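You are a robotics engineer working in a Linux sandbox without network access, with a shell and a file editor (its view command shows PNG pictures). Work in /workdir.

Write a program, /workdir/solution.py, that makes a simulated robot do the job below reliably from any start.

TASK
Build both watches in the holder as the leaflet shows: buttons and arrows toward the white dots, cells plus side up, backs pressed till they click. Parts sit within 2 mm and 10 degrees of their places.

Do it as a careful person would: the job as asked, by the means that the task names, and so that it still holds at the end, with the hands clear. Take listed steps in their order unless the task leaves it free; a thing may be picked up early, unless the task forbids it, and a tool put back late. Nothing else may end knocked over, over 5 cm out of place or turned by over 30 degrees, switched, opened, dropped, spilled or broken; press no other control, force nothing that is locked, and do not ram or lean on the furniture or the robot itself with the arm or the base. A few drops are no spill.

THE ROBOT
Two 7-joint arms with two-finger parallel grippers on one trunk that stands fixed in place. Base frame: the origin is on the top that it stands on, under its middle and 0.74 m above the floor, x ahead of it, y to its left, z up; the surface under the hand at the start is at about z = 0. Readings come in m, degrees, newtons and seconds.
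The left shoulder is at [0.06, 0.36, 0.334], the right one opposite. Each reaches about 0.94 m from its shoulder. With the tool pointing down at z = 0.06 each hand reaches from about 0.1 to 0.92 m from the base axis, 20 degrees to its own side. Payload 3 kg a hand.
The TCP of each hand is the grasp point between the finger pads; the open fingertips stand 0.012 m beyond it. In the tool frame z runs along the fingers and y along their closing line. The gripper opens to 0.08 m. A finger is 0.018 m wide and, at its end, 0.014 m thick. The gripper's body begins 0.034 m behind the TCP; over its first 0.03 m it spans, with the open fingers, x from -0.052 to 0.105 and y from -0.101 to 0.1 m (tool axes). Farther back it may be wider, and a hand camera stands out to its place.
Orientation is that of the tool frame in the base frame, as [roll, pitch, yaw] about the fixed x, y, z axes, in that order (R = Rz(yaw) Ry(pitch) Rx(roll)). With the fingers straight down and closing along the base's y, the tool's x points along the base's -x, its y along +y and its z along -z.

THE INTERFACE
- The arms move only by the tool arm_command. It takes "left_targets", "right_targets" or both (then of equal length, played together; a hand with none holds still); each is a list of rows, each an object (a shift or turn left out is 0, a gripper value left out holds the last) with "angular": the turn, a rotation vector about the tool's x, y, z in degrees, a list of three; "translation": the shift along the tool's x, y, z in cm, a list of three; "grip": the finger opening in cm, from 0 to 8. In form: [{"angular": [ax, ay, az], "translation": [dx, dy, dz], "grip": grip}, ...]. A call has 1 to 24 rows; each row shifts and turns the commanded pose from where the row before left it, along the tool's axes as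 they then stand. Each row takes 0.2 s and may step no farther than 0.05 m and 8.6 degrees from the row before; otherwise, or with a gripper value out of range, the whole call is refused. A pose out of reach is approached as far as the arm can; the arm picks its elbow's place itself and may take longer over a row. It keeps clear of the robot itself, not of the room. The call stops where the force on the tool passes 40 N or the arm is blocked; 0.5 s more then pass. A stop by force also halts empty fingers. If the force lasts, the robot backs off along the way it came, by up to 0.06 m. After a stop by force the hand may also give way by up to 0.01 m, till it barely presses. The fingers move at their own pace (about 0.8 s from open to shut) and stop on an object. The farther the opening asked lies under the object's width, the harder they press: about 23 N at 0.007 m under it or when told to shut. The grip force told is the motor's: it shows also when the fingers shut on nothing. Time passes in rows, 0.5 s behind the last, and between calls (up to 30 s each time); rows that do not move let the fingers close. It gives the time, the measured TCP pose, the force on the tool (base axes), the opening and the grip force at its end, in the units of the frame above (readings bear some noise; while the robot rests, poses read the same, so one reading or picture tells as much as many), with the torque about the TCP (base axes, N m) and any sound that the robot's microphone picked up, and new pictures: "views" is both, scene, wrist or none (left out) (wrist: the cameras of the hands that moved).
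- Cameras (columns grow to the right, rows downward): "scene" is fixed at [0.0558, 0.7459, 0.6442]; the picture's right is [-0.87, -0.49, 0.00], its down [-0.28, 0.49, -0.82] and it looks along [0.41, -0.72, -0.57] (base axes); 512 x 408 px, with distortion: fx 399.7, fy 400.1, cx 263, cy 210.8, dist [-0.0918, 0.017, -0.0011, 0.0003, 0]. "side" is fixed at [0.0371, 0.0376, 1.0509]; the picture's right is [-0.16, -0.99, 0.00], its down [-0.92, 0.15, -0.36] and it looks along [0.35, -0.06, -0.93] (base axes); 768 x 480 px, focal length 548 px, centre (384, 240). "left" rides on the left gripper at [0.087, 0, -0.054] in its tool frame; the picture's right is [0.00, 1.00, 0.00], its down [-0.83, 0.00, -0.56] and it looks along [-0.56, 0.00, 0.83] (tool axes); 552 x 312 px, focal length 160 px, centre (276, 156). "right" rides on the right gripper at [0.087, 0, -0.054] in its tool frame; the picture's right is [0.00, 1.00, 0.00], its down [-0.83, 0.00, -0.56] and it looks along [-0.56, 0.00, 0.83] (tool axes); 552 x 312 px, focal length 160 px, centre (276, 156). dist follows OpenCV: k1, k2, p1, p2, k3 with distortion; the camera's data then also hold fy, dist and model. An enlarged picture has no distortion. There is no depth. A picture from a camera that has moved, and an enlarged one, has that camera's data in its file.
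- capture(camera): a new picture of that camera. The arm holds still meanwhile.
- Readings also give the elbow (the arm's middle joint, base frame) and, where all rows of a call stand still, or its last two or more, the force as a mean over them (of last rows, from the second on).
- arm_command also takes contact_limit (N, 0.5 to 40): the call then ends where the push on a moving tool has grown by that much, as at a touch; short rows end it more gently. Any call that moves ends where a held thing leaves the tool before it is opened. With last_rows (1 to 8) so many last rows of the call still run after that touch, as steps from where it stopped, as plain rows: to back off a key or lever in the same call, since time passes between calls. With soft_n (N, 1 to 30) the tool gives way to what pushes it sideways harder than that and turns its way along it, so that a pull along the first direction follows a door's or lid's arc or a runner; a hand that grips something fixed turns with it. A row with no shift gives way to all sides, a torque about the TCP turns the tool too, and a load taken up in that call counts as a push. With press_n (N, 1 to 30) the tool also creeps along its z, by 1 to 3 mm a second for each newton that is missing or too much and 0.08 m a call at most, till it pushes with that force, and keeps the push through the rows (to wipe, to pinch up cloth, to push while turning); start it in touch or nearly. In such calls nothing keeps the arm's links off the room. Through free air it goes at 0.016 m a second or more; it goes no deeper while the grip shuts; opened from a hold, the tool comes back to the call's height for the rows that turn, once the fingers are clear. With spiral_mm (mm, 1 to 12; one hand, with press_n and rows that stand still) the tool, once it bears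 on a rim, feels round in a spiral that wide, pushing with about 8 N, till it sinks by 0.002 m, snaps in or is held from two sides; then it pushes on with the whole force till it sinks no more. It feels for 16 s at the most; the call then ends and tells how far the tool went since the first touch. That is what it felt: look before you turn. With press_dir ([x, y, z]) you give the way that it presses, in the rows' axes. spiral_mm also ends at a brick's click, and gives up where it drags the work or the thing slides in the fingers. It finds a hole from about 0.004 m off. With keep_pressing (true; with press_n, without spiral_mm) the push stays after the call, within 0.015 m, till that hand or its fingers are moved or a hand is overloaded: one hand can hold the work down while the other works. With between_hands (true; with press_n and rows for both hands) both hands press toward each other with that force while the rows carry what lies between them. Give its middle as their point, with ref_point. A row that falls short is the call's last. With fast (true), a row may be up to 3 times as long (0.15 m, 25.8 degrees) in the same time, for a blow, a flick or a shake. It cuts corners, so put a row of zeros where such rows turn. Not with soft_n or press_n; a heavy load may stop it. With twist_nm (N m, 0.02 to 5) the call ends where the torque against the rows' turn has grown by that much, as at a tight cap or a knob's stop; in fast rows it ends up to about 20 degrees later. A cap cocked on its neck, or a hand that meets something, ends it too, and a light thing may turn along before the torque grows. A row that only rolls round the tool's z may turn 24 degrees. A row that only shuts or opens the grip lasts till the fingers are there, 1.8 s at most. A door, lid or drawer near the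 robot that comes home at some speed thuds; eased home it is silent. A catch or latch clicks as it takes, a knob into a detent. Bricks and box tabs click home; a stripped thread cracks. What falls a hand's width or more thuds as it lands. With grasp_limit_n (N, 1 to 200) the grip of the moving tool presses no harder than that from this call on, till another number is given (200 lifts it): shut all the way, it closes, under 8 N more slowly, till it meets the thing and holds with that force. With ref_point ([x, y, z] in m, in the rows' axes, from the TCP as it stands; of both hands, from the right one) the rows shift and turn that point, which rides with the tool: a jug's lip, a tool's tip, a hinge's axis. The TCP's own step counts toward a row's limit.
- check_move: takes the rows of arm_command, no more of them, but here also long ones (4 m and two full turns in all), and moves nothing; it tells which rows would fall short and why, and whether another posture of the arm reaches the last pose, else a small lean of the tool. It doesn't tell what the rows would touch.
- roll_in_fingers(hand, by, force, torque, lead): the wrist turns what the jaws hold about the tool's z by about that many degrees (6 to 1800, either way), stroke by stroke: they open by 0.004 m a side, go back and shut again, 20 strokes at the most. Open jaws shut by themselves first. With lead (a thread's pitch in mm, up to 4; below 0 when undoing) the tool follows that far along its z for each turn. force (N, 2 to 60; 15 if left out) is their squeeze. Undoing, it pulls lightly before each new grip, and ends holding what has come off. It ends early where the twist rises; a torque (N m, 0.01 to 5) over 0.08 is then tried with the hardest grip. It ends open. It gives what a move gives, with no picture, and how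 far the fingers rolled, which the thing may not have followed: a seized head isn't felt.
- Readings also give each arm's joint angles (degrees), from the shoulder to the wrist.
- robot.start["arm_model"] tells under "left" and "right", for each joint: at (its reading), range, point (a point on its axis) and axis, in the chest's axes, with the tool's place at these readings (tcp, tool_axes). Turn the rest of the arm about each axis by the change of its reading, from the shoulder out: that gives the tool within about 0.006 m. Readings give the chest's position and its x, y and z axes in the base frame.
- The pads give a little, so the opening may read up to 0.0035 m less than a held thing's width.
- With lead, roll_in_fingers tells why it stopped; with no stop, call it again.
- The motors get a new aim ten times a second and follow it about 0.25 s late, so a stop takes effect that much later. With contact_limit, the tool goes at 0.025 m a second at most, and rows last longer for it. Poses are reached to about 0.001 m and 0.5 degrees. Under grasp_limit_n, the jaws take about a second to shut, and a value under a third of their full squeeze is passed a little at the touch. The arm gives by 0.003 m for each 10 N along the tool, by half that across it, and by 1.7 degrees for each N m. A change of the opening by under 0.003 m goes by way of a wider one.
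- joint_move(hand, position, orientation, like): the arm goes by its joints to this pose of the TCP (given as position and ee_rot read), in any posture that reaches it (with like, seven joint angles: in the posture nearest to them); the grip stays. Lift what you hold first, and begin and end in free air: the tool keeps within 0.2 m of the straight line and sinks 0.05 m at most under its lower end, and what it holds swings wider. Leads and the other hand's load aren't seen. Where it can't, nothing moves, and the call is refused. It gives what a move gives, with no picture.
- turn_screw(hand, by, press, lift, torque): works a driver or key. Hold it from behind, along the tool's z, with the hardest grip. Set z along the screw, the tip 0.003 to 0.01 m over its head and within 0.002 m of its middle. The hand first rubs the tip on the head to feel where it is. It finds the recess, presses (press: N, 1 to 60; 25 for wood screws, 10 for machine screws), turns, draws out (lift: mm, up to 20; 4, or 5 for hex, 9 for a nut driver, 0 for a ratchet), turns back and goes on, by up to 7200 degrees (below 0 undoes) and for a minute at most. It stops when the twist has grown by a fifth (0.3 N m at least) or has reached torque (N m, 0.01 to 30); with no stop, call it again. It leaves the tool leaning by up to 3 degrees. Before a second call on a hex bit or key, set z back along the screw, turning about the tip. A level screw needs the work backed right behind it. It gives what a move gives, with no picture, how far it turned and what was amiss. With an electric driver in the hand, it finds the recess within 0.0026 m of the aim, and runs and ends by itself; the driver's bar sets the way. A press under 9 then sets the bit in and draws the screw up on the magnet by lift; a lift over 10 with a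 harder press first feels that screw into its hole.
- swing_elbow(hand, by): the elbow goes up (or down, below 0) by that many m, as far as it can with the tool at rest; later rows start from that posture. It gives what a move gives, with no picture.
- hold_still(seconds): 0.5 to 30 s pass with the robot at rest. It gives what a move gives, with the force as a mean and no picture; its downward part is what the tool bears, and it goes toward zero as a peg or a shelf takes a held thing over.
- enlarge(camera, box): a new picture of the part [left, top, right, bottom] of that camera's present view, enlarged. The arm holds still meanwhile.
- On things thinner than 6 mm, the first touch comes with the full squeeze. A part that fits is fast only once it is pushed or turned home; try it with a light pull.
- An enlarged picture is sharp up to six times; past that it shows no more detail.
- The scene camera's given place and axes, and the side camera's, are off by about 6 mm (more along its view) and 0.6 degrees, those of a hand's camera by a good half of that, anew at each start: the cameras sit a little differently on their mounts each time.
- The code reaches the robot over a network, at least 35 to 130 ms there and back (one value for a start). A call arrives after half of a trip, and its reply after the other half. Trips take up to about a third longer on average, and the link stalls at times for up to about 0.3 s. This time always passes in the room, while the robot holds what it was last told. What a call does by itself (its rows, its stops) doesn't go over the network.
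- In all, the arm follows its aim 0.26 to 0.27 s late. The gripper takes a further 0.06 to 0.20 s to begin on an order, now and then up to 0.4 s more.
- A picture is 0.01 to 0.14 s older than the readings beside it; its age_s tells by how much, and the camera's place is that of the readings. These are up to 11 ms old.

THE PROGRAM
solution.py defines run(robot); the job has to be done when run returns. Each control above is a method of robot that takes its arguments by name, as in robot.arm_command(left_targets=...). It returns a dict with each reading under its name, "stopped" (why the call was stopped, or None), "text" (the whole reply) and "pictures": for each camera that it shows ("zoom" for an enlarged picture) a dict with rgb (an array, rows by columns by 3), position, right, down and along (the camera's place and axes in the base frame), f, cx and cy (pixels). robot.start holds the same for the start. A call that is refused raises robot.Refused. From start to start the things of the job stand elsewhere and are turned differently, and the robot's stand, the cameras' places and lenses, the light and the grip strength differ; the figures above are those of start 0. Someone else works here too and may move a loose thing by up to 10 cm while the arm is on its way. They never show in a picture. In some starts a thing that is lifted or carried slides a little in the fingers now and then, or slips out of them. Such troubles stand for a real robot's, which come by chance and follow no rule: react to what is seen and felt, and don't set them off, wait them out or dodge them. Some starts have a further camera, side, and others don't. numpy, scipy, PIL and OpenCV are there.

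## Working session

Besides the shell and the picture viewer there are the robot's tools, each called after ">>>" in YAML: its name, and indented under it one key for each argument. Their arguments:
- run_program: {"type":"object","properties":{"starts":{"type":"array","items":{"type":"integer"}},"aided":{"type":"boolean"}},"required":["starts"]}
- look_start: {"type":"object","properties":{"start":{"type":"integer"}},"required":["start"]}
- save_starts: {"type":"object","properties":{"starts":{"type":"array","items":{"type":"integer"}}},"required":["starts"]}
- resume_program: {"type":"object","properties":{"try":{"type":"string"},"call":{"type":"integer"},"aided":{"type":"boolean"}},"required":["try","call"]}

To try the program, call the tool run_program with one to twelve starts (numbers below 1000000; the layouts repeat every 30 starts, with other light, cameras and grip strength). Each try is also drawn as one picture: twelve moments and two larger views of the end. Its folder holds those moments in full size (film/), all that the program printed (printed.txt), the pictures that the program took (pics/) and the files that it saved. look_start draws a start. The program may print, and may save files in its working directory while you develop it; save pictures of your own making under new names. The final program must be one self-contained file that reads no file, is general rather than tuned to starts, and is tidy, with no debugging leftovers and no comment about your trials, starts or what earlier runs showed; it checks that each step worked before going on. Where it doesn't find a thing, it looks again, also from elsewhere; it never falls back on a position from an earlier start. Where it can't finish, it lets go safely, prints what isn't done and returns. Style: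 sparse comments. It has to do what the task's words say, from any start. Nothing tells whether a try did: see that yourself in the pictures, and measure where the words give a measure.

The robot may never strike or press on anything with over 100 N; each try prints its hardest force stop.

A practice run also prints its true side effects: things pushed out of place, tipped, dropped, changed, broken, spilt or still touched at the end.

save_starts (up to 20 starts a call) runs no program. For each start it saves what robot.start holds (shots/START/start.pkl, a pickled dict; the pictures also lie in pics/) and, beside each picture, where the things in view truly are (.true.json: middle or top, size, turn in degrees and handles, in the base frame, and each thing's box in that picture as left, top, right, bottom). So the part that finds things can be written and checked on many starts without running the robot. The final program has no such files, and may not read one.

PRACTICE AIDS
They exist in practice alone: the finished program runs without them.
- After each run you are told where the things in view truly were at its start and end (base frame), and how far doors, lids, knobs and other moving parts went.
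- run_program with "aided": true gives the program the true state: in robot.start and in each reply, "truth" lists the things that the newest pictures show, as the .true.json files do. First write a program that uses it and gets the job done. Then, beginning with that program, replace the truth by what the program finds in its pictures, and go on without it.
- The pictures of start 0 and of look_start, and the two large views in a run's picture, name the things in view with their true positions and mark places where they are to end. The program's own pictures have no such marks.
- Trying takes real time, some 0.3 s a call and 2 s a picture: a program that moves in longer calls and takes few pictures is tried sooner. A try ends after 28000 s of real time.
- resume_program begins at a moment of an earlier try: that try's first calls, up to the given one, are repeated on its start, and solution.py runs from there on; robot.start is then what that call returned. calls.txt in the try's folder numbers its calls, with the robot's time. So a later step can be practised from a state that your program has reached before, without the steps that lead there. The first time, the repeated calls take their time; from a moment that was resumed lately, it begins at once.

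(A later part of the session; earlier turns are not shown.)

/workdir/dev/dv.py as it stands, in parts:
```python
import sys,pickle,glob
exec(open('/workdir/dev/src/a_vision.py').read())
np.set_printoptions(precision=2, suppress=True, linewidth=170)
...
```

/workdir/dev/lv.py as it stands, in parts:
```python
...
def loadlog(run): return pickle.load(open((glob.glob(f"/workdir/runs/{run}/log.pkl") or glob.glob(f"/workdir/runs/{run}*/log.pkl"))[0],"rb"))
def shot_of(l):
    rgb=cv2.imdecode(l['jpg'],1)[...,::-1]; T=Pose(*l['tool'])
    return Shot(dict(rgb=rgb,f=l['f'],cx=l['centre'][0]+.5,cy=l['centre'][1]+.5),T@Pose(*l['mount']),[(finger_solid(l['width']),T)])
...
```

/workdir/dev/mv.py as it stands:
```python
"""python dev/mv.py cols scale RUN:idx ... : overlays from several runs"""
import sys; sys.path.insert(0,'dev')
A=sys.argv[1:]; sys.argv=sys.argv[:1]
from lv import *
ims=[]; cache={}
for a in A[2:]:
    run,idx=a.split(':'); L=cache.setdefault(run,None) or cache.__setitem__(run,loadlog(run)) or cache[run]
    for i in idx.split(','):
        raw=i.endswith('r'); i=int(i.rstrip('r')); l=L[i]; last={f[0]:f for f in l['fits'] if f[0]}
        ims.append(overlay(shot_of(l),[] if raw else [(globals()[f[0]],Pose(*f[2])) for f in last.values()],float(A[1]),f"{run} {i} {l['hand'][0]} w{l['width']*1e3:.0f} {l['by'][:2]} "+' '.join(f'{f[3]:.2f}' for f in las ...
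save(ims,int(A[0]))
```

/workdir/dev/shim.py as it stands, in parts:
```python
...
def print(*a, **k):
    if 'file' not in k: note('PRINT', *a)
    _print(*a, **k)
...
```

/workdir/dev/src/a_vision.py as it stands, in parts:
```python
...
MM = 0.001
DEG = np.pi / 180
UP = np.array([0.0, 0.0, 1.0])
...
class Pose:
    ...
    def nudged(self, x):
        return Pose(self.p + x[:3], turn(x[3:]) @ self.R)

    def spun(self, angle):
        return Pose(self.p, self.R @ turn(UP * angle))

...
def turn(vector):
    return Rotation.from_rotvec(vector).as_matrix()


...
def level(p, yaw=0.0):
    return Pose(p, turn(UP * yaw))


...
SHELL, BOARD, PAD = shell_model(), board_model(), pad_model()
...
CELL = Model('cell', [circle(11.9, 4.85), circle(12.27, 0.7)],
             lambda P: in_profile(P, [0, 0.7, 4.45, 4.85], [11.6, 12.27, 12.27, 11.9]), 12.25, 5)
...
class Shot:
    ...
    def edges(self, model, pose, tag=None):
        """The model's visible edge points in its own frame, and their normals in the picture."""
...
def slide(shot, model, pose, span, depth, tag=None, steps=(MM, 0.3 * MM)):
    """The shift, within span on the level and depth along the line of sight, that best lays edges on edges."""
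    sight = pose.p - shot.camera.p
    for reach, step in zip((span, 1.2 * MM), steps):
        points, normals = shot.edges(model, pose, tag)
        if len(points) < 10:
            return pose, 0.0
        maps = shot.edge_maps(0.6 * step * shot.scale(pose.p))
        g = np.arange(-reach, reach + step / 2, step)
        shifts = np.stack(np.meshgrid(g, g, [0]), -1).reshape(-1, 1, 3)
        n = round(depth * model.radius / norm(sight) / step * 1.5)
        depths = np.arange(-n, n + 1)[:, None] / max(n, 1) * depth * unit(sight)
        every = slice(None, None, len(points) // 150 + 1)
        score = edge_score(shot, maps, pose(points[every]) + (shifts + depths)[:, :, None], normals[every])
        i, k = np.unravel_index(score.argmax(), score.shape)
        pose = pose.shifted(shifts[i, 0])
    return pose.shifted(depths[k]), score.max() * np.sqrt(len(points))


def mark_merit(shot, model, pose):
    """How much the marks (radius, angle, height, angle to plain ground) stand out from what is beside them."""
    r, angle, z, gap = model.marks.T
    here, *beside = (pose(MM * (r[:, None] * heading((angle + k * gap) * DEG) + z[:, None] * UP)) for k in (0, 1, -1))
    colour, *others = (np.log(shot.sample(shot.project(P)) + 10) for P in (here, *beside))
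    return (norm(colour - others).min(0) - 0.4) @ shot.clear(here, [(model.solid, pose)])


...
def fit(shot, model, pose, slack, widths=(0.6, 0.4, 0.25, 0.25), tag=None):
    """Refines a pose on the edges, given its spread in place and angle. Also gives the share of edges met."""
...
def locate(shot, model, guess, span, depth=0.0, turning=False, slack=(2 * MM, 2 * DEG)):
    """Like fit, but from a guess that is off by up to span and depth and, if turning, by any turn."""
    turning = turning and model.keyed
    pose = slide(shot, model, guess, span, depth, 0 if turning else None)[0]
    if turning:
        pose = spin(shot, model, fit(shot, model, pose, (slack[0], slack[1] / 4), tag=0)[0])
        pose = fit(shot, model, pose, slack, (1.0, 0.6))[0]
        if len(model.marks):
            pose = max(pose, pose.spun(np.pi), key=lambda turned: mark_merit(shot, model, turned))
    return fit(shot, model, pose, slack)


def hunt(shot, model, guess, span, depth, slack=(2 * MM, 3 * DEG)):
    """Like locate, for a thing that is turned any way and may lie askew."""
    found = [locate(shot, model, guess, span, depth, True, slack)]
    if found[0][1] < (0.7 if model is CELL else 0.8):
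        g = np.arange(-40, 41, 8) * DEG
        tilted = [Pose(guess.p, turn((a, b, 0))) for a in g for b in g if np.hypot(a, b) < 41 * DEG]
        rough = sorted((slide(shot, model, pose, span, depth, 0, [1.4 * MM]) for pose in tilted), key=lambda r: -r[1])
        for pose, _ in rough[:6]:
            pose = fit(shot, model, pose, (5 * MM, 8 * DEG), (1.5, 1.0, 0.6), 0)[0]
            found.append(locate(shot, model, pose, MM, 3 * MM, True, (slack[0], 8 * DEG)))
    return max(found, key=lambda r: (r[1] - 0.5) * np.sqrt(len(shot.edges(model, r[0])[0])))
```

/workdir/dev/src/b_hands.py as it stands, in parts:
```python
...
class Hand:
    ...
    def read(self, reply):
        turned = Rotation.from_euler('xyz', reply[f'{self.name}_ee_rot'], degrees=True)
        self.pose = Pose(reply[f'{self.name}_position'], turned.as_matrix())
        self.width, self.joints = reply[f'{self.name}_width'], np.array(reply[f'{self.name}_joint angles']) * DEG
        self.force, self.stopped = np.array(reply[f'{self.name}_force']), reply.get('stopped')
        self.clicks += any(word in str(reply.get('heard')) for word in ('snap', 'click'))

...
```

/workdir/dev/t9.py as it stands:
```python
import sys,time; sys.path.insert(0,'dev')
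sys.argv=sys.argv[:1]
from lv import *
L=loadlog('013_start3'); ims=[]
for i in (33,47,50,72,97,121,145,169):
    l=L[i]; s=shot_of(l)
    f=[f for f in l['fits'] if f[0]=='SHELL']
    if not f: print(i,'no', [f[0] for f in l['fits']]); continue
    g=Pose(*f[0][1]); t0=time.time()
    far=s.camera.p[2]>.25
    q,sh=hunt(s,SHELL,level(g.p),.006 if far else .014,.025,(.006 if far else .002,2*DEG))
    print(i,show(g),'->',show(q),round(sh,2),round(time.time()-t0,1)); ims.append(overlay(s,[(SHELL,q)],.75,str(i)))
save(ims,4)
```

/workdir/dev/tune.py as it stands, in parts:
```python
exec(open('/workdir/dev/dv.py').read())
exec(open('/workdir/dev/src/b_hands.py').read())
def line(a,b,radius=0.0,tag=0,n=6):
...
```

View /workdir/view/a.png

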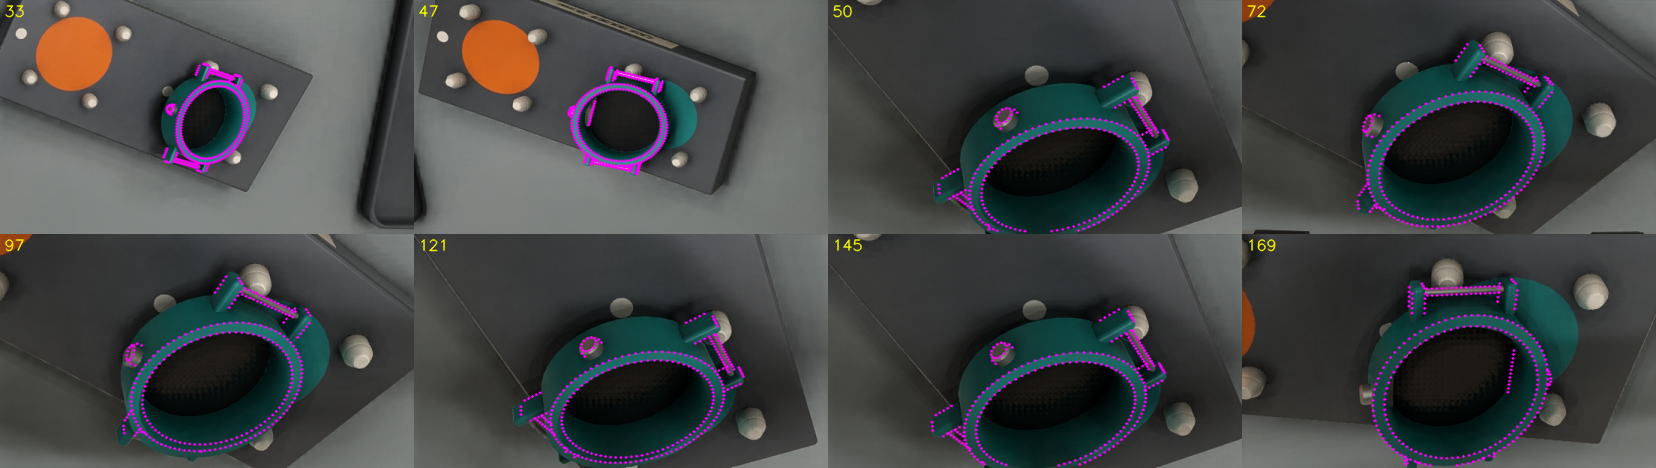

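```bash
cd /workdir && cat > dev/t10.py <<'E'
import sys,time; sys.path.insert(0,'dev')
sys.argv=sys.argv[:1]
from lv import *
import glob
rows=[]
def both(s,q,tag):
    a,sa=fit(s,SHELL,q,(.002,2*DEG)); b,sb=fit(s,SHELL,q.spun(np.pi),(.002,2*DEG))
    rows.append((sa-sb,mark_merit(s,SHELL,a)-mark_merit(s,SHELL,b),tag))
for run in sorted(glob.glob('runs/01[24]_start*')):
    for i,l in enumerate(loadlog(run[5:])):
        t=l.get('thing')
        if t and 'shell' in t['name']:
            T=level((*t['centre'][:2],t['foot_top_z'][0]),t['yaw']*DEG)@Pose((-1.3e-3,0,0)); s=shot_of(l)
            both(s,locate(s,SHELL,T,.004,.01)[0],(run[5:],i,'far'))
        elif run[5:8]=='014' and l['by'][0] in('see','scan','inspect'):
            for f in l['fits']:
                if f[0]=='SHELL' and f[3]>.85 and l['t']<150: both(shot_of(l),Pose(*f[2]),(run[5:],i,l['by'][0]))
L=loadlog('013_start3')
T=Pose([.385,.0431,.0235],turn(np.array([-14.8,-2.05,0])*DEG)@turn(UP*-109.7*DEG))
for i in (33,47,50,72,97,121,145,169): s=shot_of(L[i]); both(s,locate(s,SHELL,T,.002,.003)[0],('013',i))
v=np.array([r[:2] for r in rows]); print(len(v),np.percentile(v,[0,5,25,50,75],axis=0).T)
for r in sorted(rows,key=lambda r:r[0])[:6]+sorted(rows,key=lambda r:r[1])[:6]+rows[-8:]: print(round(r[0],3),round(r[1],2),r[2])
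E
python dev/t10.py
```

```text
61 [[-0.01  0.01  0.02  0.04  0.05]
 [-0.38  1.88  4.01  5.58  7.12]]
-0.007 6.24 ('014_start5', 24, 'scan')
0.006 4.6 ('014_start5', 47, 'inspect')
0.009 4.57 ('014_start0', 24, 'see')
0.01 3.36 ('012_start27', 6, 'far')
0.011 6.28 ('014_start0', 38, 'inspect')
0.012 2.24 ('013', 72)
0.052 -0.38 ('013', 169)
0.047 0.52 ('014_start5', 34, 'see')
0.023 1.26 ('012_start22', 16, 'far')
0.046 1.88 ('014_start0', 47, 'inspect')
0.013 2.15 ('013', 97)
0.012 2.24 ('013', 72)
0.017 5.92 ('013', 33)
0.05 5.74 ('013', 47)
0.042 4.29 ('013', 50)
0.012 2.24 ('013', 72)
0.013 2.15 ('013', 97)
0.038 4.48 ('013', 121)
0.034 3.84 ('013', 145)
0.052 -0.38 ('013', 169)
```

```bash
cd /workdir && cat > dev/ed.py <<'E'
def sub(fn, old, new, cnt=1):
    s=open(fn).read(); assert s.count(old)>=1, (fn, old[:70]); open(fn,'w').write(s.replace(old,new,cnt))
def between(fn, a, b, new):
    s=open(fn).read(); i=s.index(a); j=s.index(b,i+1) if b else len(s); open(fn,'w').write(s[:i]+new+s[j:])
A='dev/src/a_vision.py'; B='dev/src/b_hands.py'; C='dev/src/c_table.py'; D='dev/src/d_plan.py'; E='dev/src/e_job.py'
E
python - <<'E'
import sys; sys.path.insert(0,'dev')
from ed import *
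sub(A,"""            pose = max(pose, pose.spun(np.pi), key=lambda turned: mark_merit(shot, model, turned))
""","""            both = [fit(shot, model, turned, slack) for turned in (pose, pose.spun(np.pi))]
            return max(both, key=lambda found: mark_merit(shot, model, found[0]) + 60 * found[1])
""")
between(A,'def hunt(',None,'''def hunt(shot, model, guess, span, depth, slack=(2 * MM, 3 * DEG)):
    """Like locate, for a thing that is turned any way and may lie askew."""
    def merit(found):
        return (found[1] - 0.5) * np.sqrt(len(shot.edges(model, found[0])[0]))
    best = locate(shot, model, guess, span, depth, True, slack)
    if best[1] > (0.7 if model is CELL else 0.8):
        return best
    g = np.arange(-36, 37, 9) * DEG
    tilted = [Pose(guess.p, turn((a, b, 0))) for a in g for b in g if np.hypot(a, b) < 41 * DEG]
    rough = sorted((slide(shot, model, pose, span, depth, 0, [1.5 * MM]) for pose in tilted), key=lambda r: -r[1])
    for pose, _ in rough[:5]:
        for _ in range(2):
            pose = slide(shot, model, fit(shot, model, pose, (5 * MM, 8 * DEG), (1.5, 1.0, 0.6), 0)[0], MM, 8 * MM, 0)[0]
        best = max(best, locate(shot, model, pose, MM, 3 * MM, True, (slack[0], 8 * DEG)), key=merit)
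    return max(best, locate(shot, model, best[0], MM, 6 * MM, True, (slack[0], 8 * DEG)), key=merit)
''')
sub(A,"len(points) // 150 + 1","len(points) // 120 + 1")
E
python dev/t9.py; python dev/t5.py 10
```

```text
33 [389.61  55.25   8.  ] yaw 0.00 tilt [0. 0.] -> [384.4   41.11  25.03] yaw -109.71 tilt [-1.63 18.47] 0.78 7.2
47 [388.64  37.24   8.  ] yaw 0.00 tilt [0. 0.] -> [384.37  43.27  22.57] yaw -110.13 tilt [-1.43 14.84] 0.92 5.9
50 [387.87  40.8    8.52] yaw -105.96 tilt [-0.92  1.78] -> [385.01  42.69  23.59] yaw -109.68 tilt [-2.07 14.88] 0.94 11.6
72 [385.38  44.56  16.69] yaw 69.29 tilt [-0.51  2.65] -> [385.29  43.47  23.63] yaw -109.61 tilt [-2.05 14.83] 0.95 14.1
97 [385.76  43.82  16.01] yaw 69.69 tilt [-0.97  2.77] -> [386.41  44.47  19.56] yaw -107.59 tilt [-0.32 12.76] 0.65 13.1
121 [386.04  42.28  10.81] yaw 69.54 tilt [0.54 0.66] -> [385.1   42.74  23.55] yaw -109.80 tilt [-2.11 14.93] 0.95 12.0
145 [387.04  41.57   9.17] yaw 69.37 tilt [0.53 0.57] -> [385.11  42.86  23.37] yaw -109.73 tilt [-2.09 14.88] 0.94 18.0
169 [386.65  42.02  12.72] yaw 170.79 tilt [-1.32  2.94] -> [384.92  43.16  23.43] yaw -109.79 tilt [-1.97 14.83] 0.91 12.3
26 coin cell [ -3.97   2.29 -16.47] 0 0.7887323943661971
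board 24 mean [-0.04 -0.06  1.06  0.41  0.45  0.99  0.38] sd [0.78 0.76 1.27 2.1  0.18 0.01 0.14] min share 0.9525862068965517
ring 24 mean [ 0.02 -0.13  1.46  0.    0.84  0.96  0.18] sd [0.96 0.72 0.61 0.   0.28 0.05 0.07] min share 0.8449197860962567
cell 24 mean [-0.55 -0.11 -6.65  0.    0.52  0.87  0.16] sd [1.3  1.33 2.99 0.   0.23 0.09 0.05] min share 0.7222222222222222
shell 23 mean [ 0.06  0.01 -0.53  0.14  0.47  0.91  0.96] sd [1.12 0.69 0.61 0.36 0.27 0.03 0.37] min share 0.8454258675078864
back 24 mean [ 0.15 -0.13  0.2   0.    0.23  0.97  0.17] sd [1.02 0.49 0.84 0.   0.11 0.04 0.06] min share 0.8860759493670886
```

```bash
cd /workdir && python - <<'E'
import sys; sys.path.insert(0,'dev')
from ed import *
between(A,'def hunt(',None,'''def leanings(pose, step, most):
    g = np.arange(-(most // step), most // step + 1) * step
    return [pose.nudged(np.array([0, 0, 0, a, b, 0]) * DEG) for a in g for b in g if np.hypot(a, b) <= most]


def hunt(shot, model, guess, span, depth, slack=(2 * MM, 3 * DEG)):
    """Like locate, for a thing that is turned any way and may lie askew."""
    def merit(found):
        return (found[1] - 0.5) * np.sqrt(len(shot.edges(model, found[0])[0]))
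    best = locate(shot, model, guess, span, depth, True, slack)
    if best[1] > (0.7 if model is CELL else 0.8):
        return best
    slack = (slack[0], 8 * DEG)
    rough = [slide(shot, model, pose, span, depth, 0, [1.5 * MM]) for pose in leanings(level(guess.p), 9, 40)]
    for pose, _ in sorted(rough, key=lambda found: -found[1])[:4]:
        pose = fit(shot, model, pose, (5 * MM, 8 * DEG), (1.5, 1.0, 0.6), 0)[0]
        best = max(best, locate(shot, model, pose, MM, 8 * MM, True, slack), key=merit)
    best = max(best, *(locate(shot, model, pose, 2 * MM, 8 * MM, False, slack) for pose in leanings(best[0], 3, 5)), key=merit)
    return max(locate(shot, model, best[0], MM, MM, True, slack), best, key=merit)
''')
E
python dev/t9.py
```

```text
33 [389.61  55.25   8.  ] yaw 0.00 tilt [0. 0.] -> [384.87  42.83  24.59] yaw -109.78 tilt [-2.12 15.14] 0.97 6.2
47 [388.64  37.24   8.  ] yaw 0.00 tilt [0. 0.] -> [384.61  42.81  21.96] yaw -110.56 tilt [-1.59 15.12] 0.93 7.1
50 [387.87  40.8    8.52] yaw -105.96 tilt [-0.92  1.78] -> [385.01  42.69  23.59] yaw -109.68 tilt [-2.07 14.88] 0.94 9.1
72 [385.38  44.56  16.69] yaw 69.29 tilt [-0.51  2.65] -> [385.29  43.47  23.63] yaw -109.61 tilt [-2.05 14.83] 0.95 11.5
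97 [385.76  43.82  16.01] yaw 69.69 tilt [-0.97  2.77] -> [384.95  42.94  23.28] yaw -109.52 tilt [-2.06 14.83] 0.93 11.3
121 [386.04  42.28  10.81] yaw 69.54 tilt [0.54 0.66] -> [385.1   42.74  23.55] yaw -109.79 tilt [-2.11 14.93] 0.95 11.2
145 [387.04  41.57   9.17] yaw 69.37 tilt [0.53 0.57] -> [385.11  42.86  23.37] yaw -109.73 tilt [-2.09 14.88] 0.94 15.0
169 [386.65  42.02  12.72] yaw 170.79 tilt [-1.32  2.94] -> [384.95  43.15  23.41] yaw -109.80 tilt [-2.   14.83] 0.92 10.9
```

```bash
cd /workdir && for s in 0 4 5; do grep -E '#[0-9]+ (see<pick|inspect<confirm) cell' runs/014_start$s/trace.txt | cut -c1-130; done
```

```text
 236.6 c202   #71 see<pick cell [ 282.9 -144.1   12.2] y0.0 t[-0.2 -0.2] 1.00 moved [-0.4  0.1 -0.3]
 256.8 c220   #76 inspect<confirm cell [281.    1.7  24.1] y43.8 t[-1.5 -0. ] 0.94 moved [ 0.2 -0.   0.3]
 269.8 c227   #78 see<pick cell [ 280.4 -212.2   12.4] y-0.0 t[ 0.4 -0.1] 0.93 moved [ 0.3 -0.1 -0.2]
 298.9 c252   #84 inspect<confirm cell [345.8  63.4  24.2] y43.8 t[-0.8 -0. ] 1.00 moved [0.  0.2 0.2]
 255.4 c238   #114 see<pick cell [227.7 -50.8  12.6] y-0.0 t[ 0.2 -0.3] 0.85 moved [ 0.1 -0.   0. ]
 279.9 c259   #120 inspect<confirm cell [178.6  71.1  24.2] y14.6 t[-0.7 -0.1] 0.94 moved [-0.3  0.2  0.3]
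 293.2 c265   #122 see<pick cell [ 227.6 -118.7   12.5] y0.0 t[0.  0.1] 0.94 moved [ 0.3 -0.1 -0.4]
 311.7 c281   #127 inspect<confirm cell [266.3  93.6  24.3] y14.3 t[-0.6  0.2] 1.00 moved [-0.4  0.   0.1]
 225.1 c190   #71 see<pick cell [ 274.  -143.4   12.4] y0.0 t[0.1 0.1] 0.99 moved [ 0.3 -0.  -0.1]
 246.0 c209   #77 inspect<confirm cell [224.7  -9.3  23.9] y5.3 t[-0.6  0.4] 1.00 moved [-0.2  0.2  0.1]
 250.8 c214   #79 see<pick cell [ 274.3 -211.4   12.4] y-0.0 t[0.1 0.1] 0.96 moved [-0.3  0.3 -0.1]
 271.7 c232   #84 inspect<confirm cell [314.5  -2.1  24.1] y4.9 t[-0.6  0.2] 1.00 moved [-0.  -0.2  0.1]
```

```bash
cd /workdir && python dev/mv.py 3 0.8 014_start0:71r,76r,68r 014_start4:114r,120r,113r
```

```text
(no output)
```

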